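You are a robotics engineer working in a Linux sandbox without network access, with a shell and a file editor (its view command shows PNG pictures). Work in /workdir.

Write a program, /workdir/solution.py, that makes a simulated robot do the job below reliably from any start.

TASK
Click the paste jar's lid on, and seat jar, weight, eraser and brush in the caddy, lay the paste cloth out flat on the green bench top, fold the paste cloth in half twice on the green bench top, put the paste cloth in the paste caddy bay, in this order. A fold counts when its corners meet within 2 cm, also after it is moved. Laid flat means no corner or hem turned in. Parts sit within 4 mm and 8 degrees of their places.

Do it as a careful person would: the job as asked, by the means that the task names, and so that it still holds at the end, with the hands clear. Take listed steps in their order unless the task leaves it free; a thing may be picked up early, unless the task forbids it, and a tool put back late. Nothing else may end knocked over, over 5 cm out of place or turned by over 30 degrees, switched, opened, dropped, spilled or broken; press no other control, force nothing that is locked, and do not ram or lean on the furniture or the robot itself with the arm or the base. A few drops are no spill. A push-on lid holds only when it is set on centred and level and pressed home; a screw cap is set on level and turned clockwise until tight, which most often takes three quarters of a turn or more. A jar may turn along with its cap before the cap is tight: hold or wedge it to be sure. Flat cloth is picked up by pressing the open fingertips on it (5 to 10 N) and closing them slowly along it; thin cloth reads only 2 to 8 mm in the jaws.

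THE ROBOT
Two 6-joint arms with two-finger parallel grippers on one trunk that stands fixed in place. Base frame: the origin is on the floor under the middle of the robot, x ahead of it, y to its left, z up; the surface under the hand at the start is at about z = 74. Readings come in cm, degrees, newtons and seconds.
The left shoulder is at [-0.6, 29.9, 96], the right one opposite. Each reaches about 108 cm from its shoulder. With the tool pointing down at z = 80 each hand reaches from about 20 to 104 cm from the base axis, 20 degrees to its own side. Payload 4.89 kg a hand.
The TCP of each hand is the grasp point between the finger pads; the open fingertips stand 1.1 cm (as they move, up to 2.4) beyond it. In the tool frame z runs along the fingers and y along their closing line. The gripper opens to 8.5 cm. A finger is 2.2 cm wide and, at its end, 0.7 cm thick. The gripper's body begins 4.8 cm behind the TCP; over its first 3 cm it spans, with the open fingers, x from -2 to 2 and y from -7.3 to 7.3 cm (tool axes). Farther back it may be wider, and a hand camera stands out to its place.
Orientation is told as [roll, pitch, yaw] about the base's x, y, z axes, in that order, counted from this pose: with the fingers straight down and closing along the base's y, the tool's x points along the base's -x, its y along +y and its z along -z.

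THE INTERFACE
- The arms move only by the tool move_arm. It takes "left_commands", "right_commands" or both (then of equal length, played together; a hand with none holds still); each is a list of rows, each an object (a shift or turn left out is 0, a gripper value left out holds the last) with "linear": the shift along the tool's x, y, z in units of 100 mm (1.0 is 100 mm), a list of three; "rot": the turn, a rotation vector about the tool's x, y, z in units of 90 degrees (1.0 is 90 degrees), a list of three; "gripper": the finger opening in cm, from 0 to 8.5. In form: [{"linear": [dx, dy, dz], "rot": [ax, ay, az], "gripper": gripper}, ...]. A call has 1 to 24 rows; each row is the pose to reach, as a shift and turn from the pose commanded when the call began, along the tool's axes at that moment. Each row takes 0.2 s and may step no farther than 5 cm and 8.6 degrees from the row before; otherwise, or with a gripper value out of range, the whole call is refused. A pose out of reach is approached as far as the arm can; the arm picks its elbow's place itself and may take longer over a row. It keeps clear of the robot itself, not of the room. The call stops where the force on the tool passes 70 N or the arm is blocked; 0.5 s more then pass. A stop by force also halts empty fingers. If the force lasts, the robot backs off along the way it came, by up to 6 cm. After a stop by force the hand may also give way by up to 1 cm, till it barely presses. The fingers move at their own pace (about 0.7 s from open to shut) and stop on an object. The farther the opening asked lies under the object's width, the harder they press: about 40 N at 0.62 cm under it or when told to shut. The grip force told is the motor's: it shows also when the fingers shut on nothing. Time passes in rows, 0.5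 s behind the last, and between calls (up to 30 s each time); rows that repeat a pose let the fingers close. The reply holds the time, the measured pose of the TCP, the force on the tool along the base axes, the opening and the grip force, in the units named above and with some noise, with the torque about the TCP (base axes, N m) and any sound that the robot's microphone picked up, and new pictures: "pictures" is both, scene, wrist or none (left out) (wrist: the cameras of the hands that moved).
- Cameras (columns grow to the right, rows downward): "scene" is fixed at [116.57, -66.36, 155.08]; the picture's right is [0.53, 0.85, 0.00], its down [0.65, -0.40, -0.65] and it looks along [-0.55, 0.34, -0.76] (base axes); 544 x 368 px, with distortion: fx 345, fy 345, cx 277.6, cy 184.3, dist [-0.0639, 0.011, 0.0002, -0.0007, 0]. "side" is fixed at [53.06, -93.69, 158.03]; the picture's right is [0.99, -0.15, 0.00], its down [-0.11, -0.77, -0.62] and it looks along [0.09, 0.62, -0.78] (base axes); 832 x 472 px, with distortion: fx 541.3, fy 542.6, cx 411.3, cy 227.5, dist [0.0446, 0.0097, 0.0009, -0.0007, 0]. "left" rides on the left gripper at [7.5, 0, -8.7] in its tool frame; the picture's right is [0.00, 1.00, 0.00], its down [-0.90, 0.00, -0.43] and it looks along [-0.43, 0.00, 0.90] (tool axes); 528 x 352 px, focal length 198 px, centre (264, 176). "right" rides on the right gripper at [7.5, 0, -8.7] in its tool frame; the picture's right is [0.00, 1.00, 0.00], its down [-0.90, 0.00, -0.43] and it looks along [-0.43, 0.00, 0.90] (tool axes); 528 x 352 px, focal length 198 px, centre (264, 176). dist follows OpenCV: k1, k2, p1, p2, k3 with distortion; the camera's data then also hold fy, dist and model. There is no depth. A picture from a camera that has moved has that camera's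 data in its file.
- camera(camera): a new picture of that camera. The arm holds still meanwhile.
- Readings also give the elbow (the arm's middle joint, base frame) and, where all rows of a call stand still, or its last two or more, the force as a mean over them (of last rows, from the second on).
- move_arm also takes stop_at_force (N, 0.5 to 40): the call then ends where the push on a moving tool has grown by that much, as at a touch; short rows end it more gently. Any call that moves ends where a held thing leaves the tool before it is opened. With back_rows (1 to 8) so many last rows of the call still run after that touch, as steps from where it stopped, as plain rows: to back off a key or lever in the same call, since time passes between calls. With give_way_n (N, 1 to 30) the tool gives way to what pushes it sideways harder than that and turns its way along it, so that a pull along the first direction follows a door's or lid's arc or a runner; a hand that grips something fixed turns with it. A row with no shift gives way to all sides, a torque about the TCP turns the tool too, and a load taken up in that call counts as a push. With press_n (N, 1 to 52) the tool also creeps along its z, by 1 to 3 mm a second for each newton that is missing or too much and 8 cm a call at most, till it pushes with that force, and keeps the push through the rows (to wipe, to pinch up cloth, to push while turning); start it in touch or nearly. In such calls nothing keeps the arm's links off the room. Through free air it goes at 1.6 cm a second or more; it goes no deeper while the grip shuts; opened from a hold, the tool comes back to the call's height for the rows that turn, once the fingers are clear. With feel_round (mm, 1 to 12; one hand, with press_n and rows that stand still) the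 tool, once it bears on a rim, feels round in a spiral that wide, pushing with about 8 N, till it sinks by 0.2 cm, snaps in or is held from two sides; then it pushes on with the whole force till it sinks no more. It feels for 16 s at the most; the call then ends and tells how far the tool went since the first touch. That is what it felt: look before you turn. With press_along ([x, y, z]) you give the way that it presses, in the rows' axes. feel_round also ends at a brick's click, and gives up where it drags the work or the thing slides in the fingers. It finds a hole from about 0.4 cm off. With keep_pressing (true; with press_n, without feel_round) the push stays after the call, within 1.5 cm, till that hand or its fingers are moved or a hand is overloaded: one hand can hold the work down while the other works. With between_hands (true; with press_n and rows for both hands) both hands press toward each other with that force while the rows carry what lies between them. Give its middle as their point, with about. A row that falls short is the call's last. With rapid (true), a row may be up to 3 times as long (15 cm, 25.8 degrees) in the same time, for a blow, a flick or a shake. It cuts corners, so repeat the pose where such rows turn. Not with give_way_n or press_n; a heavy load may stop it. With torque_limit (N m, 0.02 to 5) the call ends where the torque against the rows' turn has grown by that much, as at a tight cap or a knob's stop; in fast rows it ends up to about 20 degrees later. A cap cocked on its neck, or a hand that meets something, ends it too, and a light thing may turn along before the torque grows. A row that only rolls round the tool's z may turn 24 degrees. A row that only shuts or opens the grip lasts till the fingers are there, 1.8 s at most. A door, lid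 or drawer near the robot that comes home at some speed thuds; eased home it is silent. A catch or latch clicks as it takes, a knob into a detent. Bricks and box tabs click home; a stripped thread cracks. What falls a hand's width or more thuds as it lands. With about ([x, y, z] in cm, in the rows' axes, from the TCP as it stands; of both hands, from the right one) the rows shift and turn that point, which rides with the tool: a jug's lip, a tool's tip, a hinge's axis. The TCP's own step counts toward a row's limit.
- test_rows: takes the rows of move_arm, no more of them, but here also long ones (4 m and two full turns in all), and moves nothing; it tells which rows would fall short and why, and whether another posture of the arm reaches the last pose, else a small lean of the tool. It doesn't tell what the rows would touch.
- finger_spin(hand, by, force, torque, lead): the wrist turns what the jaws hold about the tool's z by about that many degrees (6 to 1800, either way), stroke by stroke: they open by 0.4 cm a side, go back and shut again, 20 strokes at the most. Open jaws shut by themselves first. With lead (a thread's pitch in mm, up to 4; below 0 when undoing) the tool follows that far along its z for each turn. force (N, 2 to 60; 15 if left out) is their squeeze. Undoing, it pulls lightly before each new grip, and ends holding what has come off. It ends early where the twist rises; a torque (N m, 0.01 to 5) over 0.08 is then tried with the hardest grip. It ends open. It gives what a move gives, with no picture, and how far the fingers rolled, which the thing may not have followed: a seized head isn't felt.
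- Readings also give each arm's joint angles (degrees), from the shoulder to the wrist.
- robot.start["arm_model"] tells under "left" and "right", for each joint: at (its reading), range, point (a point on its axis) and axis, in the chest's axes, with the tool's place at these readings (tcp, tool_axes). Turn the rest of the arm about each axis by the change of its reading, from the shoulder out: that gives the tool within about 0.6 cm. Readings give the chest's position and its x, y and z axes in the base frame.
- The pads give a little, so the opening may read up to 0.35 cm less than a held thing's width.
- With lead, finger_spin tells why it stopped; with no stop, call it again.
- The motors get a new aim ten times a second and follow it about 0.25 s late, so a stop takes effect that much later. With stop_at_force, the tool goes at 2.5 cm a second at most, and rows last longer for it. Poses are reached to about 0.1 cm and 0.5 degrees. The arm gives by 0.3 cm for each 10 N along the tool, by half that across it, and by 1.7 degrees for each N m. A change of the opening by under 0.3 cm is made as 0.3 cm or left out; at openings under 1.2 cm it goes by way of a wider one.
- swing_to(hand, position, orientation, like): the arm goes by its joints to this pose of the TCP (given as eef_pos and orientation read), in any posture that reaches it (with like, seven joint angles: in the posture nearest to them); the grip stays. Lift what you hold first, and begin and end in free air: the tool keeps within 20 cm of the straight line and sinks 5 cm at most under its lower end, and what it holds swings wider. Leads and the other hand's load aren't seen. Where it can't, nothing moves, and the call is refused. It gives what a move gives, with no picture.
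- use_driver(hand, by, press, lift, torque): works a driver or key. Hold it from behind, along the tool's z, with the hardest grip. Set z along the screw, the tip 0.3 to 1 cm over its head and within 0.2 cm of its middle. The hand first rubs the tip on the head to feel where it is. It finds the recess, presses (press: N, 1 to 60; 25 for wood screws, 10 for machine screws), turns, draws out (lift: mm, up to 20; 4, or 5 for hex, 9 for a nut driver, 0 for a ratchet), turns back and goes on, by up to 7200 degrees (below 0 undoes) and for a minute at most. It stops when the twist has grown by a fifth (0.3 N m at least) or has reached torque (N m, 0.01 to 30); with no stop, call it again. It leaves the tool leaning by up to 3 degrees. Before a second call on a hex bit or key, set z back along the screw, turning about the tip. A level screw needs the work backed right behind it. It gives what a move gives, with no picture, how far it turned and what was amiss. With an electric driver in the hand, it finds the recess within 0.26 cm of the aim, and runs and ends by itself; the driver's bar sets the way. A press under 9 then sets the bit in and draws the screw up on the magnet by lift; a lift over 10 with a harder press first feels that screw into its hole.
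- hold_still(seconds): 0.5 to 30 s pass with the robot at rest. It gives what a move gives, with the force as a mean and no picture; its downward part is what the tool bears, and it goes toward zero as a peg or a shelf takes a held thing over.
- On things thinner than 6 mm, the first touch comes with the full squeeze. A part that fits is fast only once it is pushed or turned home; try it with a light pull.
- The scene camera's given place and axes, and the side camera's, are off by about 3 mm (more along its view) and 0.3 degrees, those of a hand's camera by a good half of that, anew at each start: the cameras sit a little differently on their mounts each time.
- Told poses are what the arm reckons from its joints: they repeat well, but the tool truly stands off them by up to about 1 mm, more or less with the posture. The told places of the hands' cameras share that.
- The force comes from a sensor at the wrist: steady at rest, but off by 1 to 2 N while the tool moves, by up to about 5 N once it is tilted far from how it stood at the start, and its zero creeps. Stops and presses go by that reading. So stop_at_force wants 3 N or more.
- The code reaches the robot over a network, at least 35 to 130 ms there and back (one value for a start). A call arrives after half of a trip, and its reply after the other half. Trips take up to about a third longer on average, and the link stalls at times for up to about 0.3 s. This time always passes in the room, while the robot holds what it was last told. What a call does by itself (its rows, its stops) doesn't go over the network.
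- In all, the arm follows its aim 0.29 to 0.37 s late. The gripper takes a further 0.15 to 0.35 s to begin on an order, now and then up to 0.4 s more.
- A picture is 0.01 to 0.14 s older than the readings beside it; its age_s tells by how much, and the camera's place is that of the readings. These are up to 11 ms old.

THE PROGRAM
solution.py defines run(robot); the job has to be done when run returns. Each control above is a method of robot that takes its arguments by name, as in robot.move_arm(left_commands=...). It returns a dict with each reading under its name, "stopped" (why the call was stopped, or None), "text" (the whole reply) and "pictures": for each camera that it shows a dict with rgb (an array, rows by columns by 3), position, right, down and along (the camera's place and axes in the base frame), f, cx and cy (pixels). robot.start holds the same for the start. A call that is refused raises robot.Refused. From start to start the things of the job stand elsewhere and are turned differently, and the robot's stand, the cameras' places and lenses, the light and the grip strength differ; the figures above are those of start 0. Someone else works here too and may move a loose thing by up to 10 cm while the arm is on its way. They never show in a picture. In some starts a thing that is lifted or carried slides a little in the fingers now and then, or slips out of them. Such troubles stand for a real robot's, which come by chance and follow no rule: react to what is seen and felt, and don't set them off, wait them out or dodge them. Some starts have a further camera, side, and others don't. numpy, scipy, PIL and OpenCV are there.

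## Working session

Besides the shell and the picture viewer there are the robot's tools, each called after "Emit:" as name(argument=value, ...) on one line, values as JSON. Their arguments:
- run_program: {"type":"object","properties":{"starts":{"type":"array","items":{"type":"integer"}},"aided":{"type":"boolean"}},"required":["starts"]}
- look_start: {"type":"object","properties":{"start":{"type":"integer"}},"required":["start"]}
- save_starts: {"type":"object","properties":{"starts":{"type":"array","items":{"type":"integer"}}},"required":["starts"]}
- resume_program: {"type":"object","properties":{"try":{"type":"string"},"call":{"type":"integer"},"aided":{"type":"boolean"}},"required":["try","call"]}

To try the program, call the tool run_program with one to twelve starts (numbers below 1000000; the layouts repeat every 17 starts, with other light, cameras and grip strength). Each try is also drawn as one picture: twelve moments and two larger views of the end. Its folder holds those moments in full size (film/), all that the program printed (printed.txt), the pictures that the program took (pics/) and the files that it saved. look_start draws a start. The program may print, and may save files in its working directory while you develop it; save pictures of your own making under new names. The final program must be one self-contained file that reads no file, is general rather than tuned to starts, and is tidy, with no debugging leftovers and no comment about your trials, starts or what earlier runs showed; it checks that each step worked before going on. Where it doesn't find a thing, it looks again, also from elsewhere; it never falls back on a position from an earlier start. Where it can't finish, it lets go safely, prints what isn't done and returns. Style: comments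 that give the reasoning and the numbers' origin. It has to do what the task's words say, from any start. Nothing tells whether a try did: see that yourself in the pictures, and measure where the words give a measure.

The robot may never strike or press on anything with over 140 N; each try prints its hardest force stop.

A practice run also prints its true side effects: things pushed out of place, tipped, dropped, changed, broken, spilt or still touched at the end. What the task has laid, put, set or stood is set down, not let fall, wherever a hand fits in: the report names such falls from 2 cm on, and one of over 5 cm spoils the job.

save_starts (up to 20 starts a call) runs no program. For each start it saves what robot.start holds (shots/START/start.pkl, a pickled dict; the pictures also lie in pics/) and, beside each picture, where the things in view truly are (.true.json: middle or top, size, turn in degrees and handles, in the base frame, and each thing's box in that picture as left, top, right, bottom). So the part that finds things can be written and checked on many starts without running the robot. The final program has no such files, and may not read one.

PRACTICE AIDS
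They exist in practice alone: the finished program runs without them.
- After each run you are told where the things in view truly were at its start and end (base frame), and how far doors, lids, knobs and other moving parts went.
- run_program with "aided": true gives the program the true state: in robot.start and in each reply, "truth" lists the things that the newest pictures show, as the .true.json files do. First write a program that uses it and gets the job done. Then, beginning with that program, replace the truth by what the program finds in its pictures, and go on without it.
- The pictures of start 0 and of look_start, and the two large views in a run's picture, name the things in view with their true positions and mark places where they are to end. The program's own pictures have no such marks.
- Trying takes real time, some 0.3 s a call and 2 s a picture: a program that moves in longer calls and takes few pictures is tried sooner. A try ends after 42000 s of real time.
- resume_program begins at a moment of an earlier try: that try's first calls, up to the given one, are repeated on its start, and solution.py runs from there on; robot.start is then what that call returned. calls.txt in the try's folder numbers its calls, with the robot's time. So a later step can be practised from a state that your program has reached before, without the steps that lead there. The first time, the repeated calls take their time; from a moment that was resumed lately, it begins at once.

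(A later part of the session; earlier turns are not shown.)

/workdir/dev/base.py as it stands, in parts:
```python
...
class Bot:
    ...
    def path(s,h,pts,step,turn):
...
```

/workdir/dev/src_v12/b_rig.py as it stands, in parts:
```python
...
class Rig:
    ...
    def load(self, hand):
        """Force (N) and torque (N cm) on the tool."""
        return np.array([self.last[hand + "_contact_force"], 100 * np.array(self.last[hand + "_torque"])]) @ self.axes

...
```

```bash
cd /workdir && cat dev/src/d_parts.py
```

```text
# ---------------------------------------------------------------- the parts

CARRY = 87      # TCP height at which the foot of the held jar passes over all that stands about


@dataclass
class Hold:
    """How a part sits in the jaws."""
    part: Part
    yaw: float      # of the tool, from the part's own turn
    lean: float     # about the closing line, and kept throughout so that the part stays upright
    width: float
    turn: float     # how the part is to be turned at its goal
    slip: float = 0     # how far the part has shifted along its x in the jaws

    def on(self, pose):
        """The tool's pose for a pose of the part. The pads' point 0.6 cm behind the tips is on the
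        part's axis, and their lower corner, 1.1 cm aside, is at the height part.tips."""
        yaw = pose[3] + self.yaw
        axes = tool(yaw, self.lean * unit(yaw))
        height = self.part.tips + 1.1 * abs(axes[2, 0]) - 0.6 * axes[2, 2]
        return pose[:3] + at(-self.slip * unit(pose[3]), height) - (tip_length(self.width) - 0.6) * axes[:, 2], axes

    def finger_room(self, pose, clutter):
        """The least distance from the opened fingers, 2.5 cm out with their links, to clutter."""
        off = np.abs(turned(clutter - pose[:2], -pose[3] - self.yaw)) - [1.1, self.width / 2 + 2.5]
        return np.linalg.norm(np.maximum(off, 0), axis=1).min(initial=9)


class PartsWork:
    """Closing the jar and seating the parts, with the hand whose shoulder is nearer."""

    def __init__(self, rig, caddy):
        self.rig, self.caddy = rig, caddy
        self.hand = rig.nearer(self.seat_of(JAR))
        self.held = None        # the hold on the part in the jaws
        self.origin = None      # where on the bench that part was found
        self.handled = set()    # the parts that have been in the jaws, and so may have fallen

    def seat_of(self, part):
        return np.array([*placed(np.array([part.seat]), self.caddy)[0], self.caddy[3]])

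    def look(self, pose, distance, axes=None):
        return self.rig.look(self.hand, pose[:3] + [0, 0, 1.5], distance, axes, None if self.held else 8.5)

    # -- finding

    def seek(self, *postures):
        """Looks along the bench's front, then from over the part until two looks agree. Returns
        the posture that fits best, its pose and the last view."""
        def best(sight):
            return max(((*sight.find(part), part, sight) for part in postures), key=lambda found: found[0])

        self.rig.tag='seek_'+postures[0].name  #D
        for yaw in (0, 50, -50):
            views = (best(Sight(self.look(np.array([12, y, BENCH]), 36, tool(yaw)))) for y in (-8, -36))
            score, pose, part, sight = max(views, key=lambda view: view[0])
            for _ in range(3):
                if score < FOUND:
                    break
                self.rig.tag='over_'+part.name  #D
                before = pose
                score, pose, part, sight = best(Sight(self.look(pose, 28)))
                if len(postures)>1: log('postures',[round(sight.find(p)[0],2) for p in postures],self.rig.offset(part.name))  #D
                if score >= FOUND and norm(pose[:2] - before[:2]) < 1.2:
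                    return part, pose, sight
            log('seek again',part.name,round(score,2))  #D
        raise Trouble(f"the {part.name} was not found")

    def measure(self, part, pose, axes):
        """A last, close look, with the tool turned as it will be at the part: what error the
        camera has left is then the same at the part and at its goal."""
        self.rig.tag='close_'+part.name  #D
        score, seen = Sight(self.look(pose, 27 if part is BRUSH else 20, axes)).find(part, pose)
        self.rig.err(part.name,seen,score)  #D
        if score < FOUND or norm(seen[:2] - pose[:2]) > 1:
            raise Trouble(f"the {part.name} has been moved")
        return seen

    def measure_caddy(self, part, axes):
        self.rig.tag='caddy_'+part.name  #D
        for _ in range(3):
            shot = self.look(self.seat_of(part), 21, axes)
            if part is BRUSH:
                self.check_brush(shot)
            pose, share = fit(shot, CADDY, self.caddy, 1.2, 3)
            self.rig.err('caddy',pose,share)  #D
            if share > 0.5:
                self.caddy = pose
                return
            self.caddy = find_caddy(self.look(self.caddy, 45))[0]
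        raise Trouble("the caddy was not found again")

    def check_brush(self, shot):
        """The jaws centre the other parts, but the brush can be held anywhere along its handle."""
        point, axes = self.held.on(np.zeros(4))
        here, now = self.rig.pose(self.hand)
        slip = brush_slip(shot, lambda x: here + (np.outer(x, [1, 0, 0]) + [0, 0, BRUSH.height] - point) @ axes @ now.T)
        log('slip',round(slip,1))  #D
        self.held.slip += slip
        if abs(slip) > 1.2:
            raise Trouble("the brush is not held by its middle")

    # -- handling

    def choose_hold(self, part, pose, goal, clutter):
        """The hold with the least lean that reaches both places, given room for the fingers. The
        eraser may be taken by its narrow sides too, though that is tight between its neighbours."""
        rig, hand, options = self.rig, self.hand, []
        grips = [(yaw, part.width, 0) for yaw in range(0, 360, 180 if part.turns else 15)]
        grips += [(yaw, 3.0, 12) for yaw in (90, 270) if part is ERASER]
        for yaw, width, cost in grips:
            for turn in part.turns or [rig.outward(hand, goal) - goal[3] - yaw]:
                for lean in range(-30, 31, 3):
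                    hold = Hold(part, yaw, lean, width, turn)
                    ends = [hold.on(pose + [0, 0, 4, 0]), hold.on(goal + [0, 0, 4, turn])]
                    rolls = [abs(rig.roll(hand, *end)) for end in ends]
                    if max(rolls) < 168 and all(rig.stretch(hand, *end) < rig.SPAN for end in ends):
                        options.append((cost + abs(lean) + 0.03 * sum(rolls) + 4 * rig.window_excess(hand, *ends[0])
                                        + 25 * max(0, 1 - hold.finger_room(pose, clutter)), hold))
        if not options:
            raise Trouble(f"the {part.name} is out of reach")
        return min(options, key=lambda option: option[0])[1]

    def over(self, hold, pose, by):
        """Goes across at the carrying height, and down to a little over a pose of the part."""
        rig, hand = self.rig, self.hand
        point, axes = hold.on(pose)
        across = [rig.within_reach(hand, at(p, CARRY), a) for p, a in (rig.pose(hand), (point, axes))]
        rig.go(hand, *across, (point + [0, 0, max(by, 4)], axes), (point + [0, 0, by], axes),
               grip=None if self.held else hold.width + 1.6)

    def grasp(self, hold, pose):
        rig, hand, part = self.rig, self.hand, hold.part
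        self.over(hold, pose, part.height - part.tips + 0.7)
        rig.go(hand, hold.on(pose), step=1.5, stop_at_force=8)
        if norm(rig.pose(hand)[0] - hold.on(pose)[0]) > 0.4:
            raise Trouble(f"something is in the way at the {part.name}")
        rig.grip(hand, part.asked)
        log('took',part.name,rig.width(hand),'hold',round(hold.yaw+pose[3]),hold.lean,round(hold.turn))  #D
        if abs(rig.width(hand) - hold.width) > 0.45 or rig.width(hand) < part.asked + 0.05:
            raise Trouble(f"the {part.name} was missed")

    def take(self, hold, pose):
        self.grasp(hold, pose)
        self.held = hold
        self.handled.add(hold.part)
        self.rig.shift(self.hand, [0, 0, 4], step=2)

    def pick(self, part, goal):
        _, pose, sight = self.recover(part) if part in self.handled else self.seek(part)
        hold = self.choose_hold(part, pose, goal, sight.clutter(part, pose))
        self.origin = self.measure(part, pose, hold.on(pose)[1])
        self.take(hold, self.origin)
        return hold

    def lower(self, hold, goal, rim=1.2, tries=10):
        """Lowers the part till it bears, and tells whether it is at the goal's height. The pockets
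        leave under 1 mm, so it may land on their rim: the torque then shows on which side, and
        it is tried 1 mm to the other. Sliding it there would drag the caddy along. At any other
        height it has slid or cocked in the jaws."""
        rig, hand = self.rig, self.hand
        point, axes = hold.on(goal)
        to_foot = goal[:3] - point
        self.over(hold, goal, 1.7)
        for _ in range(tries):
            free = rig.load(hand)
            rig.go(hand, (point - [0, 0, 0.1], axes), step=0.3, stop_at_force=4)
            log('  down',round(rig.pose(hand)[0][2] - point[2],2),(rig.load(hand)-free)[0].round(1),rig.offset(hold.part.name))  #D
            if rig.pose(hand)[0][2] - point[2] < 0.15:
                return True     # without a press, which could roll the brush's six-sided handle
            for _ in range(3):      # grazing the pocket's wall also ends that move
                rig.press(hand, 7)
                if (rig.load(hand) - free)[0, 2] > 3:
                    break
            high = rig.pose(hand)[0][2] - point[2]
            force, torque = rig.load(hand) - free
            torque -= np.cross(to_foot, force)
            side = np.array([-torque[1], torque[0]])
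            log('  touch',round(high,2),force.round(1),(side/max(force[2],1)).round(1),rig.offset(hold.part.name))  #D
            if abs(high - rim) > 0.2:
                return high < 0.5
            point[:2] -= 0.1 * side / max(norm(side), 1e-6)
            rig.go(hand, (rig.pose(hand)[0] + [0, 0, 0.5], axes), (point + [0, 0, high + 0.5], axes))
        return False

    def release(self):
        """Opens by no more than the neighbours in the caddy allow, and goes straight up."""
        rig, hand = self.rig, self.hand
        rig.grip(hand, min(8.5, max(rig.width(hand), self.held.width if self.held else 0) + 0.9))
        self.held = None
        rig.rise(hand, 5)

    def put_back(self):
        """Sets down, by touch, whatever is still held where it was taken from. Jaws that have
        only just lost a part are given the time to shut."""
        rig, hand = self.rig, self.hand
        if self.held:
            rig.grip(hand, self.held.part.asked)
            if rig.width(hand) > max(0.5, self.held.part.asked + 0.05):
                self.over(self.held, self.origin, 2.5)
                rig.go(hand, self.held.on(self.origin - [0, 0, 1, 0]), step=0.4, stop_at_force=4)
        self.release()

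    # -- after a fall

    def in_pocket(self, part):
        """Whether a part that has left the jaws is home all the same: it shows in its place, and
        the shut fingertips feel its top as low as it should be. On the rim it is 1.2 cm higher,
        and the eraser on its side 0.2 cm."""
        self.rig.tag='pocket_'+part.name  #D
        if part in self.displaced(part):
            return False
        rig, hand, goal = self.rig, self.hand, self.seat_of(part)
        point, axes = rig.level_jaws(hand, goal[:3] + [0, 0, part.height], rig.outward(hand, goal), 0)
        rig.travel(hand, point + [0, 0, 3], axes, CARRY, grip=0)
        rig.shift(hand, [0, 0, -3.6], step=0.4, stop_at_force=4)
        high = rig.pose(hand)[0][2] - point[2]
        log('  pocket',part.name,round(high,2),yaw_and_lean(axes)[1].round(),rig.offset(part.name))  #D
        rig.rise(hand, 5)
        return abs(high) < 0.14

    def fetch_from_caddy(self, part):
        """If the part lies on the caddy, in whatever way, lifts it back to where it was taken from.
        The jaws close across it where it is as wide as it should be and they have room."""
        rig, hand, spot = self.rig, self.hand, self.caddy[:2] - [0, 5]
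        others = [(other, self.seat_of(other)) for other in SEATED if other in self.handled - {part}]
        self.rig.tag='fetch_'+part.name  #D
        for distance in (44, 25):
            patch = Sight(self.look(at(spot, BENCH), distance)).on_caddy(part, self.caddy, others)
            if not len(patch):
                return
            spot = patch.mean(0)
        clutter = np.concatenate([placed(BAY_WALL, self.caddy), *[placed(other.shape, pose) for other, pose in others]])

        def flaw(yaw):
            room = Hold(part, yaw, 0, part.width, 0).finger_room(np.array([*spot, 0, 0]), clutter[:, :2])
            return abs(np.ptp(patch @ unit(yaw + 90)) - part.width) - min(room, 1)

        yaw, opening = rig.facing(hand, spot, min(range(0, 180, 10), key=flaw)), part.width + 2.5
        point, axes = rig.reaching(hand, at(spot, BENCH + 8.5), yaw, offset=[0, 0, tip_length(opening)])
        rig.travel(hand, point, axes, CARRY, grip=opening)
        rig.shift(hand, [0, 0, -8.5], step=1, stop_at_force=5)
        rig.shift(hand, [0, 0, tip_length(part.width) - tip_length(opening) + 0.3])
        rig.grip(hand, 0)
        rig.st(hand,'fetch %s'%spot.round(1))  #D
        if 0.8 < rig.width(hand) < np.hypot(part.width, part.height):
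            rig.travel(hand, point + at(self.origin[:2] - spot, -1), axes, CARRY + 2, step=3)
            rig.shift(hand, [0, 0, -8], step=0.6, stop_at_force=4)
        self.release()

    def eraser_on_its_side(self, pose, clutter):
        """Its depth of 3 cm and its height of 2.8 look alike, so the jaws feel which of them lies
        across. The pads give by about 0.12 cm."""
        across = pose + [0, 0, 0, 90]
        self.grasp(self.choose_hold(replace(ERASER, width=3.0), across, across, clutter), across)
        width = self.rig.width(self.hand)
        self.release()
        return width < 2.78

    def stand_up(self, part, pose):
        """Takes a toppled part from above and tips it by some 75 degrees about the closing line. Set
        down so, it settles on its foot. That is done by the edge, where the camera hangs free."""
        rig, hand, near = self.rig, self.hand, np.clip(pose[1], -38, -15)
        clutter = Sight(self.look(at([8, near], BENCH), 36, tool(0))).clutter(part, pose)
        y = max(near + np.arange(-12, 13, 2),
                key=lambda y: np.abs(clutter[clutter[:, 0] < 13, 1] - y).min(initial=9) - abs(y - near) / 20)
        roll = rig.roll(hand, pose[:3], tool(pose[3]))
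        holds = [Hold(part, np.clip(roll, -160, 160) - roll, lean, part.width, 0) for lean in range(-15, 16, 3)]
        self.origin = pose
        self.take(min(holds, key=lambda hold: max(rig.SPAN, rig.stretch(hand, *hold.on(pose + [0, 0, 4, 0])))), pose)
        point, axes = slanted(at([8, y], BENCH + 5), 0, 0)
        rig.travel(hand, point, axes, CARRY + 2, step=3)
        rig.shift(hand, [0, 0, -4], step=0.5, stop_at_force=4)
        rig.st(hand,'stand_up')  #D
        rig.grip(hand, part.width + 1.6)
        self.held = None
        rig.shift(hand, [-3, 0, 7], step=2)

    def recover(self, part):
        """Like seek, for a part that may have fallen: it ends upright on the bench."""
        self.fetch_from_caddy(part)
        for _ in range(3):
            posture, pose, sight = self.seek(part, *TOPPLED.get(part, []))
            if part is ERASER and self.eraser_on_its_side(pose, sight.clutter(part, pose)):
                posture, pose[3] = TOPPLED_ERASER, self.rig.facing(self.hand, pose, pose[3])
            if not posture.toppled:
                return posture, pose, sight
            self.stand_up(posture, pose)
        raise Trouble(f"the {part.name} does not stand up")

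    # -- the steps

    def close_jar(self):
        """The lid is home when it snaps. The pads slip on it at about 35 N, so a stiffer one gets
        its last push from the shut fingertips. 4.05 cm is its lower rim's height on the jar."""
        rig, hand = self.rig, self.hand
        if rig.snapped:
            return
        jar = self.seek(OPEN_JAR)[1]
        hold = self.pick(LID, jar + [0, 0, 4.05, 0])
        for _ in range(3):
            jar = self.measure(OPEN_JAR, jar, hold.on(jar + [0, 0, 0, hold.turn])[1])
            goal = jar + [0, 0, 4.05, hold.turn]
            self.lower(hold, goal, OPEN_JAR.height - 4.05, 5)
            rig.press(hand, 30, 4)
            log('  pressed',round(rig.pose(hand)[0][2]-hold.on(goal)[0][2],2),rig.snapped)  #D
            self.release()
            if not rig.snapped:
                axes = hold.on(goal)[1]
                rig.go(hand, (at(jar, BENCH + JAR.height + 1) - tip_length(0) * axes[:, 2], axes), grip=0)
                rig.shift(hand, [0, 0, -1.5], step=0.4, stop_at_force=4)
                rig.press(hand, 50, 6)
                rig.st(hand,'  pushed')  #D
                rig.rise(hand, 5)
            if rig.snapped:
                return
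            self.take(hold, goal)
        raise Trouble("the lid does not snap on")

    def seat(self, part):
        """The part goes along the free strip of the bench, 16 cm in: away from the edge, and not
        over the tray and the cloth."""
        if part in self.handled - {BRUSH} and self.in_pocket(part):
            return
        rig, hold = self.rig, self.pick(part, self.seat_of(part))
        here, axes = rig.pose(self.hand)
        way = here[:2], (16, here[1]), (16, max(here[1], part.seat[1]))
        rig.go(self.hand, *[rig.within_reach(self.hand, at(place, CARRY), axes) for place in way])
        for _ in range(3):
            self.measure_caddy(part, hold.on(self.seat_of(part) + [0, 0, 0, hold.turn])[1])
            goal = self.seat_of(part) + [0, 0, 0, hold.turn]
            if not self.lower(hold, goal):
                break
            self.release()
            self.rig.tag='set_'+part.name  #D
            shot = self.look(goal, 27, hold.on(goal)[1])
            log('SET',part.name,self.rig.offset(part.name))  #D
            if not Sight(shot).shows(part, goal):
                break
            # The pockets fix the other parts' places, but the brush can lie anywhere along its forks.
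            seen = fit(shot, part.shape, goal, 2)[0] if part is BRUSH else goal
            if part is BRUSH: self.rig.err('brush',seen,0)  #D
            if np.all(np.abs(turned(seen[:2] - goal[:2], -goal[3])) < [0.25, 0.5]):
                return
            self.take(hold, seen)
        raise Trouble(f"the {part.name} did not go into its place")

    def displaced(self, over=ERASER):
        """The parts that don't show in their places, seen from over one of them."""
        sight = Sight(self.look(self.seat_of(over), 30))
        caddy, share = fit(sight.shot, CADDY, self.caddy, 1.2, 3)
        if share > 0.5:
            self.caddy = caddy
        log('SEEN',*[(p.name,sight.shows(p,self.seat_of(p)),self.rig.offset(p.name)) for p in SEATED])  #D
        return [part for part in SEATED if not sight.shows(part, self.seat_of(part))]
```

```bash
cd /workdir && grep -nE "took|slip|TROUBLE|STOP|down|SET|saw|seek|fetch|postures" runs/041_start499/log.txt | tail -50 | cut -c1-200; ls runs/041_start499/*.pkl | sed 's/.*\///' | tr '\n' ' ' | cut -c1-2500
```

```text
5:took lid 5.15 hold 45 0 20
6:saw jar q0.94 [ 0.06 -0.13] 
7:  down 0.26 [-0.1 -0.6  0.2] [-0.1  0.1  2.4]
11:saw jar q0.95 [0.07 0.02] 
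12:took jar 5.15 hold 60 0 -18
13:saw caddy q0.89 [0.13 0.  ] 0.1
14:  down 0.1 [-0.9  0.5  1.5] [0.13 0.11] z74.8 tilt0
15:SET jar [0.13 0.11] z74.8 tilt0
16:saw weight q0.94 [0.03 0.01] 
17:took weight 3.95 hold 60 0 -11
18:saw caddy q0.85 [-0.    0.15] 0.2
19:  down -0.01 [-0.8 -0.3  2.1] [0.02 0.18] z74.8 tilt0
20:SET weight [0.02 0.18] z74.8 tilt0
21:saw eraser q0.80 [ 0.08 -0.03] -0.7
22:took eraser 3.85 hold 52 0 0
23:  STOP 145.8 stopped in row 7 (right hand): the held thing left the tool; the commanded pose is now the measured 
24:TROUBLE Trouble('stopped in row 7 (right hand): the held thing left the tool')
27:fetch [ 32.5 -14.2] t 171.5 right [ 32.4 -14.3  79.4] 0 [ 0. -0.] F [0.0, -0.5, -0.4] w 3.95
28:took eraser 2.88 hold 97 0 0
29:saw eraser q0.82 [0.07 0.01] 0.4
30:took eraser 3.85 hold 6 0 0
31:saw caddy q0.77 [0.04 0.08] -0.0
32:  down 0.04 [-0.6 -1.3  2.1] [-0.01  0.11] z74.8 tilt0
33:SET eraser [-0.01  0.11] z74.8 tilt0
34:saw brush q0.77 [0.12 0.06] -0.3
35:took brush 1.48 hold 98 0 0
36:slip -0.0
37:saw caddy q0.61 [-0.01  0.04] 0.1
38:  STOP 247.4 stopped in row 6 (right hand): the held thing left the tool; the commanded pose is now the measured 
39:TROUBLE Trouble('stopped in row 6 (right hand): the held thing left the tool')
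40:seek again brush 0
41:seek again brush 0.22
42:seek again brush 0.06
43:TROUBLE Trouble('the brush was not found')
44:seek again brush 0
45:seek again brush 0.22
46:seek again brush 0.06
47:TROUBLE Trouble('the brush was not found')
48:seek again brush 0
49:seek again brush 0.23
50:seek again brush 0.06
51:TROUBLE Trouble('the brush was not found')
52:seek again brush 0
53:seek again brush 0.21
54:seek again brush 0.06
55:TROUBLE Trouble('the brush was not found')
56:seek again brush 0
57:seek again brush 0.22
58:seek again brush 0.06
59:TROUBLE Trouble('the brush was not found')
p001_v.pkl p002_v.pkl p003_cal.pkl p004_cal.pkl p005_cal.pkl p006_edge.pkl p007_edge.pkl p008_seek_jar.pkl p009_seek_jar.pkl p010_over_jar.pkl p011_seek_lid.pkl p012_seek_lid.pkl p013_over_lid.pkl p014_close_lid.pkl p015_close_jar.pkl p016_seek_jar.pkl p017_seek_jar.pkl p018_over_jar.pkl p019_close_jar.pkl p020_caddy_jar.pkl p021_set_jar.pkl p022_seek_weight.pkl p023_seek_weight.pkl p024_over_weight.pkl p025_close_weight.pkl p026_caddy_weight.pkl p027_set_weight.pkl p028_seek_eraser.pkl p029_seek_eraser.pkl p030_over_eraser.pkl p031_close_eraser.pkl p032_pocket_eraser.pkl p033_fetch_eraser.pkl p034_fetch_eraser.pkl p035_seek_eraser.pkl p036_seek_eraser.pkl p037_over_eraser.pkl p038_close_eraser.pkl p039_caddy_eraser.pkl p040_set_eraser.pkl p041_seek_brush.pkl p042_seek_brush.pkl p043_over_brush.pkl p044_close_brush.pkl p045_caddy_brush.pkl p046_fetch_brush.pkl p047_fetch_brush.pkl p048_seek_brush.pkl p049_seek_brush.pkl p050_seek_brush.pkl p051_seek_brush.pkl p052_seek_brush.pkl p053_seek_brush.pkl p054_fetch_brush.pkl p055_fetch_brush.pkl p056_seek_brush.pkl p057_seek_brush.pkl p058_seek_brush.pkl p059_seek_brush.pkl p060_seek_brush.pkl p061_seek_brush.pkl p062_fetch_brush.pkl p063_fetch_brush.pkl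 p064_seek_brush.pkl p065_seek_brush.pkl p066_seek_brush.pkl p067_seek_brush.pkl p068_seek_brush.pkl p069_seek_brush.pkl p070_fetch_brush.pkl p071_fetch_brush.pkl p072_seek_brush.pkl p073_seek_brush.pkl p074_seek_brush.pkl p075_seek_brush.pkl p076_seek_brush.pkl p077_seek_brush.pkl p078_fetch_brush.pkl p079_fetch_brush.pkl p080_seek_brush.pkl p081_seek_brush.pkl p082_seek_brush.pkl p083_seek_brush.pkl p084_seek_brush.pkl p085_seek_brush.pkl p086_end.pkl 
```

```bash
cd /workdir && grep -nE -B14 "does not slide" runs/041_start468/log.txt | cut -c1-220; sed -n 288,325p dev/src/e_cloth.py
```

```text
69-FOLD1 [13.2 26.2] | [[3.3 -22.3 0.1] [3.6 -22.3 0.4] [4.0 -47.5 0.3] [3.4 -47.8 0.1]] 0.51 1.2
70-  strip left -34.882698196591946 left hand would fall short: row 4, 5, 6, 7, 8 (row 4: the arm would meet the other arm; short by 8.3 cm and 21.0 degrees; another posture of the arm reaches the last pose)
71-  strip right -34.882698196591946 right hand would fall short: row 2, 3, 4, 5, 6, 7, 8, 9, 10, 11 (row 2: the arm would meet the robot's body; short by 6.9 cm and 21.0 degrees; another posture of the arm reaches the l
72-  strip left -30.882698196591946 left hand would fall short: row 4, 5 (row 4: the arm would meet the other arm; short by 1.8 cm and 5.0 degrees; another posture of the arm reaches the last pose)
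73-  strip right -30.882698196591946 right hand would fall short: row 2, 3, 4, 5, 6, 7, 8, 9, 10 (row 2: the arm would meet the robot's body; short by 6.9 cm and 19.0 degrees; another posture of the arm reaches the last 
74-  level [0.07 0.11 1.25] [ 0.2 -0. ] turn -16
75-out True [[4.9, -14.6], [-1.9, -39.5]] | [[4.7 -14.8 0.1] [5.1 -14.8 0.4] [-1.3 -39.3 -0.3] [-1.6 -39.4 -0.9]] 0.52 1.2
76-OVER [[4.9, -14.6], [-1.9, -39.5]] | 25.5 [  1.7 -27.1] [[3.0 12.3 0.1] [3.3 12.2 0.4] [-3.0 -12.2 -0.3] [-3.3 -12.3 -0.9]] 0.52
77-bite [('l', -15.338187324440113, [2.0, -2.0, 3.0], 0.24)]
78-arcend | [[5.3 -13.6 0.1] [5.6 -13.6 0.4] [5.7 -14.0 2.6] [6.3 -13.5 2.4]] 0.26 3.2
79-FOLD2 [13.4 13.9] | 1.1 [  5.7 -13.6] [[-0.5 -0.0 0.1] [-0.2 -0.0 0.2] [0.1 0.0 0.5] [0.5 0.0 0.6]] 0.27
80-  level [0.23 0.14 1.42] [0.3 0.7] turn 38
81-  STOP 529.4 stopped in row 1 (right hand): the held thing left the tool; the commanded pose is now the measured 
82-out False [[1.5, -13.4], [3.9, -21.6]] | [[1.6 -13.9 0.1] [1.8 -13.7 0.2] [2.0 -13.5 0.5] [2.3 -13.3 0.7]] 0.26 2.8
83:TROUBLE Trouble('the cloth does not slide as it should')
--
203-down | [[3.0 -22.5 0.1] [4.3 -47.8 0.1] [4.9 -47.7 1.4] [3.6 -22.7 2.5]] 0.51 2.5
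204-FOLD1 [13.1 25.6] | [[3.1 -22.5 0.1] [4.1 -47.9 0.1] [4.2 -47.4 0.8] [3.0 -22.7 0.2]] 0.51 1.4
205-  strip left -34.882698196591946 left hand would fall short: row 4, 5, 6, 7, 8 (row 4: the arm would meet the other arm; short by 8.3 cm and 21.0 degrees; another posture of the arm reaches the last pose)
206-  strip right -34.882698196591946 right hand would fall short: row 2, 3, 4, 5, 6, 7, 8, 9, 10, 11 (row 2: the arm would meet the robot's body; short by 7.0 cm and 21.0 degrees; another posture of the arm reaches the 
207-  strip left -30.882698196591946 left hand would fall short: row 4, 5 (row 4: the arm would meet the other arm; short by 1.8 cm and 5.0 degrees; another posture of the arm reaches the last pose)
208-  strip right -30.882698196591946 right hand would fall short: row 2, 3, 4, 5, 6, 7, 8, 9, 10 (row 2: the arm would meet the robot's body; short by 6.9 cm and 19.0 degrees; another posture of the arm reaches the last
209-  level [0.06 0.05 1.23] [ 0.1 -0.3] turn -18
210-out True [[5.0, -14.7], [-1.9, -39.4]] | [[4.8 -14.8 0.1] [-1.6 -39.2 -0.9] [-1.7 -38.9 0.6] [4.7 -15.0 0.2]] 0.52 1.4
211-OVER [[5.0, -14.7], [-1.9, -39.4]] | 25.3 [  1.6 -27. ] [[3.3 12.2 0.1] [-3.2 -12.3 -0.9] [-3.2 -11.9 0.6] [3.1 11.9 0.2]] 0.52
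212-bite [('l', -15.490969601467583, [3.0, -3.0, 3.0], 0.28)]
213-arcend | [[5.8 -13.7 0.1] [6.1 -13.6 2.4] [5.1 -14.7 2.8] [5.6 -13.9 0.2]] 0.26 3.0
214-FOLD2 [13.  14.8] | 1.6 [  5.3 -14. ] [[0.5 0.3 0.1] [0.1 0.0 0.9] [-0.9 -0.4 0.3] [0.4 0.1 0.2]] 0.27
215-  level [0.12 0.09 1.49] [ 0.1 -0.6] turn 35
216-out False [[1.7, -13.4], [4.1, -21.9]] | [[2.3 -13.3 0.1] [2.0 -14.1 1.2] [1.5 -14.7 0.3] [2.2 -13.6 0.2]] 0.27 2.6
217:TROUBLE Trouble('the cloth does not slide as it should')
                break
            ends = side[:, 0] if askew == 0 else side[:, 0].min()
            off, out = np.abs(ends + overhang).max(), outline[outline[:, 0] < -1, 1]
            if ready and (off < 0.7 or slides > 2 and (off < 1.05 or rough and out.size and np.ptp(out) > 16)):
                return outline, side
        raise Trouble("the cloth does not slide as it should")

    # -- holding a hem

    def ahead(self):
        """The way in to a hem. Both hands take the same, so that the arms come no nearer."""
        return unit(np.mean(list(self.aims.values())))

    def bite(self, ys, rolls):
        """Shuts each hand on the overhang at its y. Empty jaws read 0."""
        rig, paths = self.rig, {}
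        self.tips = {hand: at_edge(y, self.aims[hand]) for hand, y in ys.items()}
        for hand, tip in self.tips.items():
            point, axes = slanted(tip, self.aims[hand], rolls[hand])
            paths[hand] = [(point - at(4 * self.ahead(), 0), axes), (point, axes)]
            rig.travel(hand, point + at(-4 * self.ahead(), 10), axes, BENCH + 12, grip=6)
        rig.move(paths, step=2)
        rig.grip(ys, 0)
        log('bite',[(h[0],self.aims[h],rig.load(h)[0].round().tolist(),rig.width(h)) for h in ys])  #D
        if min(rig.width(hand) for hand in ys) < 0.1:
            self.let_go(6)
            raise Trouble("the hem was missed")

    def let_go(self, opening=1.6):
        """Opens, and draws the lower finger out from under the cloth."""
        rig = self.rig
        rig.grip(self.aims, opening)
        rig.move({hand: [(rig.pose(hand)[0] + at(-back * self.ahead(), up), None) for back, up in ((3.5, 0.3), (4, 6))]
                  for hand in self.aims}, step=1.5)

    def held_at(self, x, height, y=None, turn=0):
        """The poses that bring the middle between the two hands' fingertips to x, y and height."""
        middle = np.mean(list(self.tips.values()), 0)[:2]
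```

```bash
cd /workdir && cat dev/src/d_things.py
```

```text
# ---------------------------------------------------------------- the things

# All sizes are measured from close pictures. The caddy's origin is the middle of its bay;
# its pockets lie in a row on the bay's right, and the brush's forks beyond them.
BAY_WALL = box((-10.6, 10.6), (-10.4, 10.4), 2.8)
CADDY = np.concatenate([
    BAY_WALL, box((-10, 10), (-9.8, 9.8), 2.8),
    box((-10.6, 10.6), (-20.7, 10.4), 0, foot=True, step=1),
    *[line(a, b, z) for z, y0, y1 in ((2.0, -17.5, -10.4), (0.8, -20.7, -17.5))
      for a, b in (((-10.6, y1), (-10.6, y0)), ((-10.6, y0), (10.6, y0)), ((10.6, y0), (10.6, y1)))],
    ring(2.6, 2.0, centre=(6.8, -13.97)), ring(2.08, 2.0, centre=(-7.16, -13.97)),
    box((-1.84, 1.3), (-16.05, -11.89), 2.0)])
TRAY = np.concatenate([box((-10, 10), (-11.3, 11.3), 1.8), box((-9.7, 9.7), (-11, 11), 1.8),
                       box((-10, 10), (-11.3, 11.3), 0, foot=True, step=1)])


def find_caddy(shot):
    """The caddy's pose and the share of its edges found. A wooden oblong of its size with
    other colours around it is a first guess; the edges decide."""
    ahead = on_level(shot, np.array([shot["cx"], shot["cy"]]), BENCH).round()
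    plan = Plan(shot, ahead - 80, ahead + 80, BENCH + 1.5, 1)
    red, blue, _ = tints_off_bench(plan.rgb, plan.seen)
    wood = np.float32(plan.seen & (red > 0.5 * np.percentile(red[plan.seen], 97)) & (blue > -0.35))
    grid, guesses = np.moveaxis(np.mgrid[-24:25, -24:25], 0, -1), []
    for turn in range(-90, 90, 4):
        outside = (np.abs(turned(grid, -turn)) - [10.6, 15.55]).max(-1)
        body, rim = outside < 0, (outside > 1) & (outside < 4)
        scores = cv2.filter2D(wood, -1, body / body.sum() - rim / rim.sum(), borderType=cv2.BORDER_CONSTANT)
        middle = plan.low + np.unravel_index(scores.argmax(), scores.shape)
        guesses.append((scores.max(), [*middle + turned([0, 5.15], turn), BENCH, turn]))
    guesses.sort(key=lambda guess: -guess[0])
    return max((fit(shot, CADDY, np.array(guess), 2.5, 4, rows=1000) for _, guess in guesses[:8:2]),
               key=lambda found: found[1])


def front_edge(shots, low, high, rows=1000):
    """The x at y = 0 and the turn of the bench's front edge, sought within a box: going inward,
    the picture turns green and light there. Medians pass over whatever hides a part of it."""
    points = []
    for shot in shots:
        plan = Plan(shot, low, high, BENCH, 10, rows)
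        red, _, light = tints(ndimage.gaussian_filter(plan.rgb, (2, 5, 0)))
        step = ndimage.gaussian_filter1d(light - 3 * red, 3, 0, order=1)
        step[~ndimage.binary_erosion(plan.seen, iterations=8)] = 0
        points += [(plan.x[column.argmax(), 0], y) for y, column in zip(plan.y[0, ::5], step.T[::5])
                   if column.max() > 0.01]
    if len(points) < 40:
        raise Trouble("the bench's front edge is not to be seen")
    slope, x = siegelslopes(*np.transpose(points))
    return x, -np.degrees(np.arctan(slope))


@dataclass(eq=False)
class Part:
    name: str
    shape: np.ndarray       # its edges, turned as it lies in the caddy, the origin at its foot
    height: float
    colour: Callable        # of its top, from the tints relative to the bench
    width: float = 0        # between the jaws
    tips: float = 0         # height of the fingertips over its foot, clear of the pocket's rim
    seat: tuple = ()        # where its foot belongs in the caddy
    turns: tuple = ()       # the turns at which it looks the same; none if it is round
    tinted: np.ndarray = None   # the edges of what has that colour, where not all of it does
    toppled: bool = False
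    asked: float = 0        # the opening asked of the jaws that hold it
    pale: bool = False      # whether its top burns out to white before the bench does


def is_blue(red, blue, light):
    """Where blue is at the sensor's limit, the lack of red has to tell."""
    return (blue > 0.3 + np.clip(red, -0.15, 0)) & (red < 0.25)


LID = Part("lid", np.concatenate([ring(2.6, 1.15), ring(2.6, 0, foot=True)]), 1.2, is_blue, 5.2, 0.2)
OPEN_JAR = Part("jar", np.concatenate([ring(2.4, 4.8), ring(2.5, 0.1, foot=True)]), 4.8,
                lambda red, blue, light: (abs(red - 0.24) < 0.15) & (abs(blue - 0.1) < 0.2) & (light > -0.2),
                pale=True)
JAR = Part("jar", np.concatenate([ring(2.6, 5.25), ring(2.5, 0.1, foot=True)]), 5.3, is_blue,
           5.2, 3.1, (6.8, -13.97, 0.8))
WEIGHT = Part("weight", np.concatenate([ring(2, 2.3), ring(1.05, 4.3)[::2], ring(2, 0.05, foot=True)]), 4.3,
              lambda red, blue, light: (blue < -0.3) & (red > 0.2), 4.0, 1.4, (-7.16, -13.97, 0.8))
ERASER = Part("eraser", np.concatenate([box((-1.5, 1.5), (-2, 2), z, z < 1, 0.3) for z in (2.75, 0.05)]), 2.8,
              lambda red, blue, light: (red > 0.1) & (blue > -0.03) & (light > -0.8),
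              4.0, 1.5, (-0.27, -13.97, 0.8), (0, 180), pale=True)
# The red handle reaches from -8.5 to 3 cm; ferrule and bristles point toward the jar. It is
# six-sided and held across its edges, so it gets half the squeeze: the full one can roll it.
BRUSH = Part("brush", np.concatenate([*[line((-8.5, y), (3, y), 0.65) for y in (-0.7, 0.7)],
                                      *[line((x, -0.6), (x, 0.6), 0.8, step=0.15) for x in (-8.5, 3, 5.5, 8.5)]]),
             1.3, lambda red, blue, light: (red > 0.45) & (blue > -0.08) & (light < red - 0.55),
             1.5, 0.2, (0, -19.1, 2.2), (0,), asked=1.2)
JAR.tinted, BRUSH.tinted = np.concatenate([ring(2.6, 5.25), ring(2.6, 4.1)]), BRUSH.shape[BRUSH.shape[:, 0] <= 3]
SEATED = (JAR, WEIGHT, ERASER, BRUSH)


def on_its_side(part, grip):
    """A round part that lies with its top toward +x. Its origin is under the height grip."""
    def tipped(shape):
        return None if shape is None else shape[:, 2::-1] * [1, 1, -1] + [-grip, 0, part.width / 2]

    return replace(part, shape=tipped(part.shape), tinted=tipped(part.tinted), height=part.width,
                   tips=part.width / 2 - 0.9, turns=(0,), toppled=True)


TOPPLED = {JAR: [on_its_side(JAR, 2.6)], WEIGHT: [on_its_side(WEIGHT, 1.3)]}
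TOPPLED_ERASER = replace(ERASER, height=3.0, toppled=True)


def brush_slip(shot, spine):
    """How far the held brush has shifted along itself, by where its handle shows between the
    fingers. spine gives the points of its top at distances from its middle, as they should be."""
    marks, slips = np.arange(-12, 12, 0.2), np.arange(-10, 10, 0.2)
    pixels = project(shot, spine(marks))
    red = BRUSH.colour(*sample(np.dstack(tints_off_bench(shot["rgb"] + 1.0)), pixels).T)
    handle = np.abs(marks - slips[:, None] + 2.75) < 5.75
    return slips[((red != handle) & (pixels[:, 1] > 0)).sum(1).argmin()]


FOUND = 0.4     # a part with clear bench all round scores about 0.8


class Sight:
    """A hand's picture, sorted by colour into the green bench and the things on it. In glare,
    where green is at the sensor's limit, the bench loses its tint; where red is too, it can't
    be told from a pale thing."""

    def __init__(self, shot):
        self.shot, rgb = shot, shot["rgb"][:FINGER_ROW] + 1.0
        red, green, blue = np.moveaxis(ndimage.gaussian_filter(rgb, (0.8, 0.8, 0)), -1, 0)
        self.glare, self.white = green > 250, np.minimum(red, green) > 250
        self.tints = tints_off_bench(rgb)
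        self.tints[1] *= np.where((blue > 245) & (red < 0.9 * green), 2, 1)     # cut short by that limit
        self.things = ((self.tints[0] > 0.12) | (np.abs(self.tints[1]) > 0.25)) & ~self.glare

    def colour(self, part):
        return np.where(self.glare, self.white & part.pale, part.colour(*self.tints))

    def outline_of(self, shape, pose):
        return cv2.convexHull(np.int32(project(self.shot, placed(shape, pose)).clip(-500, 1000)))

    def body(self, shape, pose):
        return cv2.fillConvexPoly(np.zeros(self.things.shape, np.uint8), self.outline_of(shape, pose), 1)

    def shows(self, part, pose):
        """Whether the part's colour fills a good share of its outline at this pose."""
        body = self.body(part.shape, pose) > 0
        return body.any() and self.colour(part)[body].mean() > 0.3 and not (part is WEIGHT and self.sticks_out(body))

    def sticks_out(self, body):
        """On its side in its pocket the weight fills its outline too, and is as high as upright.
        But its knob, an eighth of what is seen, then lies outside. Brass has less blue than wood."""
        near, far = (ndimage.binary_dilation(body, iterations=pixels) for pixels in (3, 10))
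        blue = self.tints[1]
        brass = self.colour(WEIGHT) & (2 * blue < np.median(blue[body]) + np.median(blue[far & ~near]))
        return (largest(ndimage.binary_opening(brass & far)) & ~near).sum() > 0.05 * body.sum()

    def match(self, part, pose):
        """Shifts the part's outline by up to 2 cm to where it is filled with a thing of the right
        colour and has bench around it. Returns a score from 0 to 1 and the pose."""
        body, colour = self.body(part.shape, pose), self.colour(part)
        if body.sum() < 0.9 * cv2.contourArea(self.outline_of(part.shape, pose)) or not body.any():
            return 0, pose
        rim = cv2.dilate(body, np.ones((9, 9), np.uint8)) - body
        left, top, width, height = cv2.boundingRect(rim | body)
        reach = round(2 * self.shot["f"] / norm(self.shot["position"] - pose[:3]))

        def mean(image, mask):
            window = np.pad(image, reach, "edge")[top:top + height + 2 * reach, left:left + width + 2 * reach]
            mask = np.float32(mask[top:top + height, left:left + width])
            return cv2.matchTemplate(np.float32(window), mask / max(mask.sum(), 1), cv2.TM_CCORR)

        tinted = body if part.tinted is None else self.body(part.tinted, pose)
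        filled = np.maximum(self.things | colour, 0.9 * self.white)
        crowded = self.things + (1 if part.pale else 0.25) * self.white
        scores = (mean(filled, body) ** 2 - mean(crowded, rim)) * np.minimum(mean(colour, tinted) / 0.45, 1)
        if part is BRUSH:
            # So that it isn't seen end for end, the red must lie in the handle and not in the head,
            # and a patch of glare must not pass for the head.
            head = np.uint8(body > tinted)
            red = mean(colour, tinted) - mean(colour, head)
            glare = mean(self.white, rim & cv2.dilate(head, np.ones((9, 9), np.uint8)))
            scores -= 0.7 * (red.max() - red) + 0.25 * (1 - mean(filled, head)) + 0.15 * glare
        middle = pose[:3] + [0, 0, part.height / 2]
        shift = np.array(np.unravel_index(scores.argmax(), scores.shape)[::-1]) - reach
        moved = on_level(self.shot, project(self.shot, middle) + shift, middle[2])
        return scores.max(), np.array([*moved, *pose[2:]])

    def guesses(self, part):
        """Poses that would explain the patches of a part's colour on the bench's front half."""
        labels, _ = ndimage.label(ndimage.binary_erosion(self.colour(part)))
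        for label in np.flatnonzero(np.bincount(labels.ravel())[1:] > 15) + 1:
            spot = on_level(self.shot, np.argwhere(labels == label)[:, ::-1] + 0.5, BENCH + 0.7 * part.height)
            spread, ways = np.linalg.eigh(np.cov(spot.T))
            centre, way = spot.mean(0), ways[:, 1]
            if spread[1] > 25 or not (-1 < centre[0] < 40 and -70 < centre[1] < 20):
                continue
            turns = range(0, 360 // len(part.turns), 10) if part.turns else [0]
            offset = (0, 0) if part.tinted is None else part.tinted[:, :2].mean(0)
            for turn in (bearing(way), bearing(-way)) if part is BRUSH else turns:
                yield np.array([*(centre - turned(offset, turn)), BENCH, turn])

    def find(self, part, near=None):
        """A score from 0 to 1 and the pose, fitted to the edges, of a part on the bench."""
        matches = [self.match(part, guess) for guess in (self.guesses(part) if near is None else [near])]
        score, pose = max(matches, key=lambda match: match[0], default=(0, None))
        if score < FOUND or part.toppled:
            return score, pose
        return score, settle(Edges(self.shot), part.shape, self.match(part, pose)[1], 10 if part.turns else 0)[0]

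    def on_caddy(self, part, caddy, others):
        """The places that a part covers somewhere on the caddy: the largest patch of its colour
        that is neither wood nor one of the others, (part, pose). None if its size is wrong."""
        room = cv2.dilate(self.body(CADDY, caddy + [0, 0, 1, 0]), np.ones((9, 9), np.uint8)) > 0
        for other, pose in others:
            room &= cv2.dilate(self.body(other.shape, pose), np.ones((7, 7), np.uint8)) == 0
        red, blue, _ = (tint - np.median(tint[room]) for tint in self.tints)
        patch = largest(ndimage.binary_opening(room & part.colour(*self.tints) & (np.hypot(red, blue) > 0.22)))
        patch &= 0.1 < patch.sum() / max(1, self.body(part.shape, caddy - [0, 5, 0, 0]).sum()) < 2
        return on_level(self.shot, np.argwhere(patch)[:, ::-1] + 0.5, BENCH + 0.8 + 0.7 * part.height)

    def clutter(self, part, pose):
        """Places around a part where something else is on the bench."""
        own = cv2.dilate(self.body(part.shape, pose), np.ones((9, 9), np.uint8))
        others = ndimage.binary_opening(self.things) & (own == 0)
        places = on_level(self.shot, np.argwhere(others)[::3, ::-1] + 0.5, BENCH + 1.5)
        return places[places[:, 0] > 1.5]
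```

```bash
cd /workdir && cat dev/data.py | head -50; cat > dev/t_499.py <<'E'
import sys,pickle,numpy as np,cv2
sys.path.insert(0,'dev')
ims=[pickle.load(open(f,'rb'))['rgb'] for f in sys.argv[1:]]
w=2
while len(ims)%w: ims.append(ims[0]*0)
ims=[cv2.resize(i,(528,352)) for i in ims]
cv2.imwrite('dev/m1.png',np.vstack([np.hstack(ims[i:i+w]) for i in range(0,len(ims),w)])[...,::-1])
E
python3 dev/t_499.py runs/041_start499/p04[567]_*.pkl runs/041_start499/p054_*.pkl; sed -n 23,27p runs/041_start499/log.txt | cut -c1-250
```

```text
"""pictures with truth in the bench frame (dev only)"""
import sys,glob,pickle,os,numpy as np,cv2
sys.path.insert(0,'/workdir/dev')
from show import grid,chunks
def lib(*names):
    G={'__name__':'__main__'}; exec(''.join(open('/workdir/dev/src/%s.py'%n).read() for n in names),G); del G['__name__']; return G
NAMES={'lid':'jar lid','jar':'paste jar','weight':'brass weight','eraser':'eraser','brush':'paste brush','bay':'paste caddy bay','tray':'drip tray'}
def pic(f):
    p=pickle.load(open(f,'rb')); T=p['truth']; t=T['green bench top']; a=t['yaw']+90; c,s=np.cos(np.radians(a)),np.sin(np.radians(a)); R=np.array([[c,-s,0],[s,c,0],[0,0,1]])
    o=np.array([*t['top'][:2],0])-R@[40,-49.1,0]
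    if '/011_' in f: p['position']=p['position']+[32,0,0]; p['corners']=p['corners']+[32,0,0]
    elif 'frame' in p:
        o2,a2=p['frame']; c,s=np.cos(np.radians(a2)),np.sin(np.radians(a2)); R2=np.array([[c,-s,0],[s,c,0],[0,0,1]])
        p['position']=(o2+R2@p['position']-o)@R
        for k in('right','down','along'): p[k]=(R2@p[k])@R
        if 'corners' in p: p['corners']=(o2+p['corners']@R2.T-o)@R
    else:
        p['position']=p['position']+[1,0,0]; p['corners']=p['corners']+[1,0,0]
    p['T']={k:((np.array(T[n].get('centre',T[n].get('top')))-o)@R,T[n]['yaw']-a+90) for k,n in NAMES.items() if n in T}
    p['name']=f.split('runs/')[1].replace('_start','/').replace('.pkl',''); return p
def pics(tag,runs=('011','017','019','020'),start='*'): return [f for r in runs for f in sorted(glob.glob('/workdir/runs/%s_start%s/p*_%s.pkl'%(r,start,tag)))]
def label(im,t): im=np.ascontiguousarray(im); cv2.putText(im,t,(3,12),0,.4,(0,0,0),3); cv2.putText(im,t,(3,12),0,.4,(255,255,255),1); return im
def overlay(G,p,shape,pose,size=(500,400),z=2.5,rows=195,text=''):
    i=cv2.resize(p['rgb'][:,:,::-1],None,fx=z,fy=z,interpolation=cv2.INTER_CUBIC); U=G['project'](p,G['placed'](G['Edges'](p,rows=rows).visible(shape,pose)[0],pose))*z
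    for u in U: cv2.circle(i,tuple((u-.5).round().astype(int).tolist()),0 if z<2 else 1,(255,0,0) if len(shape)>200 else (0,0,0),-1)
    lo=np.clip((U.min(0)+U.max(0))/2-np.array(size)/2,0,np.array(i.shape[1::-1])-size).astype(int) if len(U) else (0,0); return label(i[lo[1]:lo[1]+size[1],lo[0]:lo[0]+size[0]],p.get('name','')+' '+text)
  STOP 145.8 stopped in row 7 (right hand): the held thing left the tool; the commanded pose is now the measured 
TROUBLE Trouble('stopped in row 7 (right hand): the held thing left the tool')
SEEN ('jar', True, '[0.13 0.11] z74.8 tilt0') ('weight', True, '[0.02 0.18] z74.8 tilt0') ('eraser', True, '[2.04 0.04] z76.0 tilt0') ('brush', False, '[-27.86 -10.46] z74.0 tilt0')
  pocket eraser 1.26 [0. 0.] [2.04 0.04] z76.0 tilt0
fetch [ 32.5 -14.2] t 171.5 right [ 32.4 -14.3  79.4] 0 [ 0. -0.] F [0.0, -0.5, -0.4] w 3.95
```

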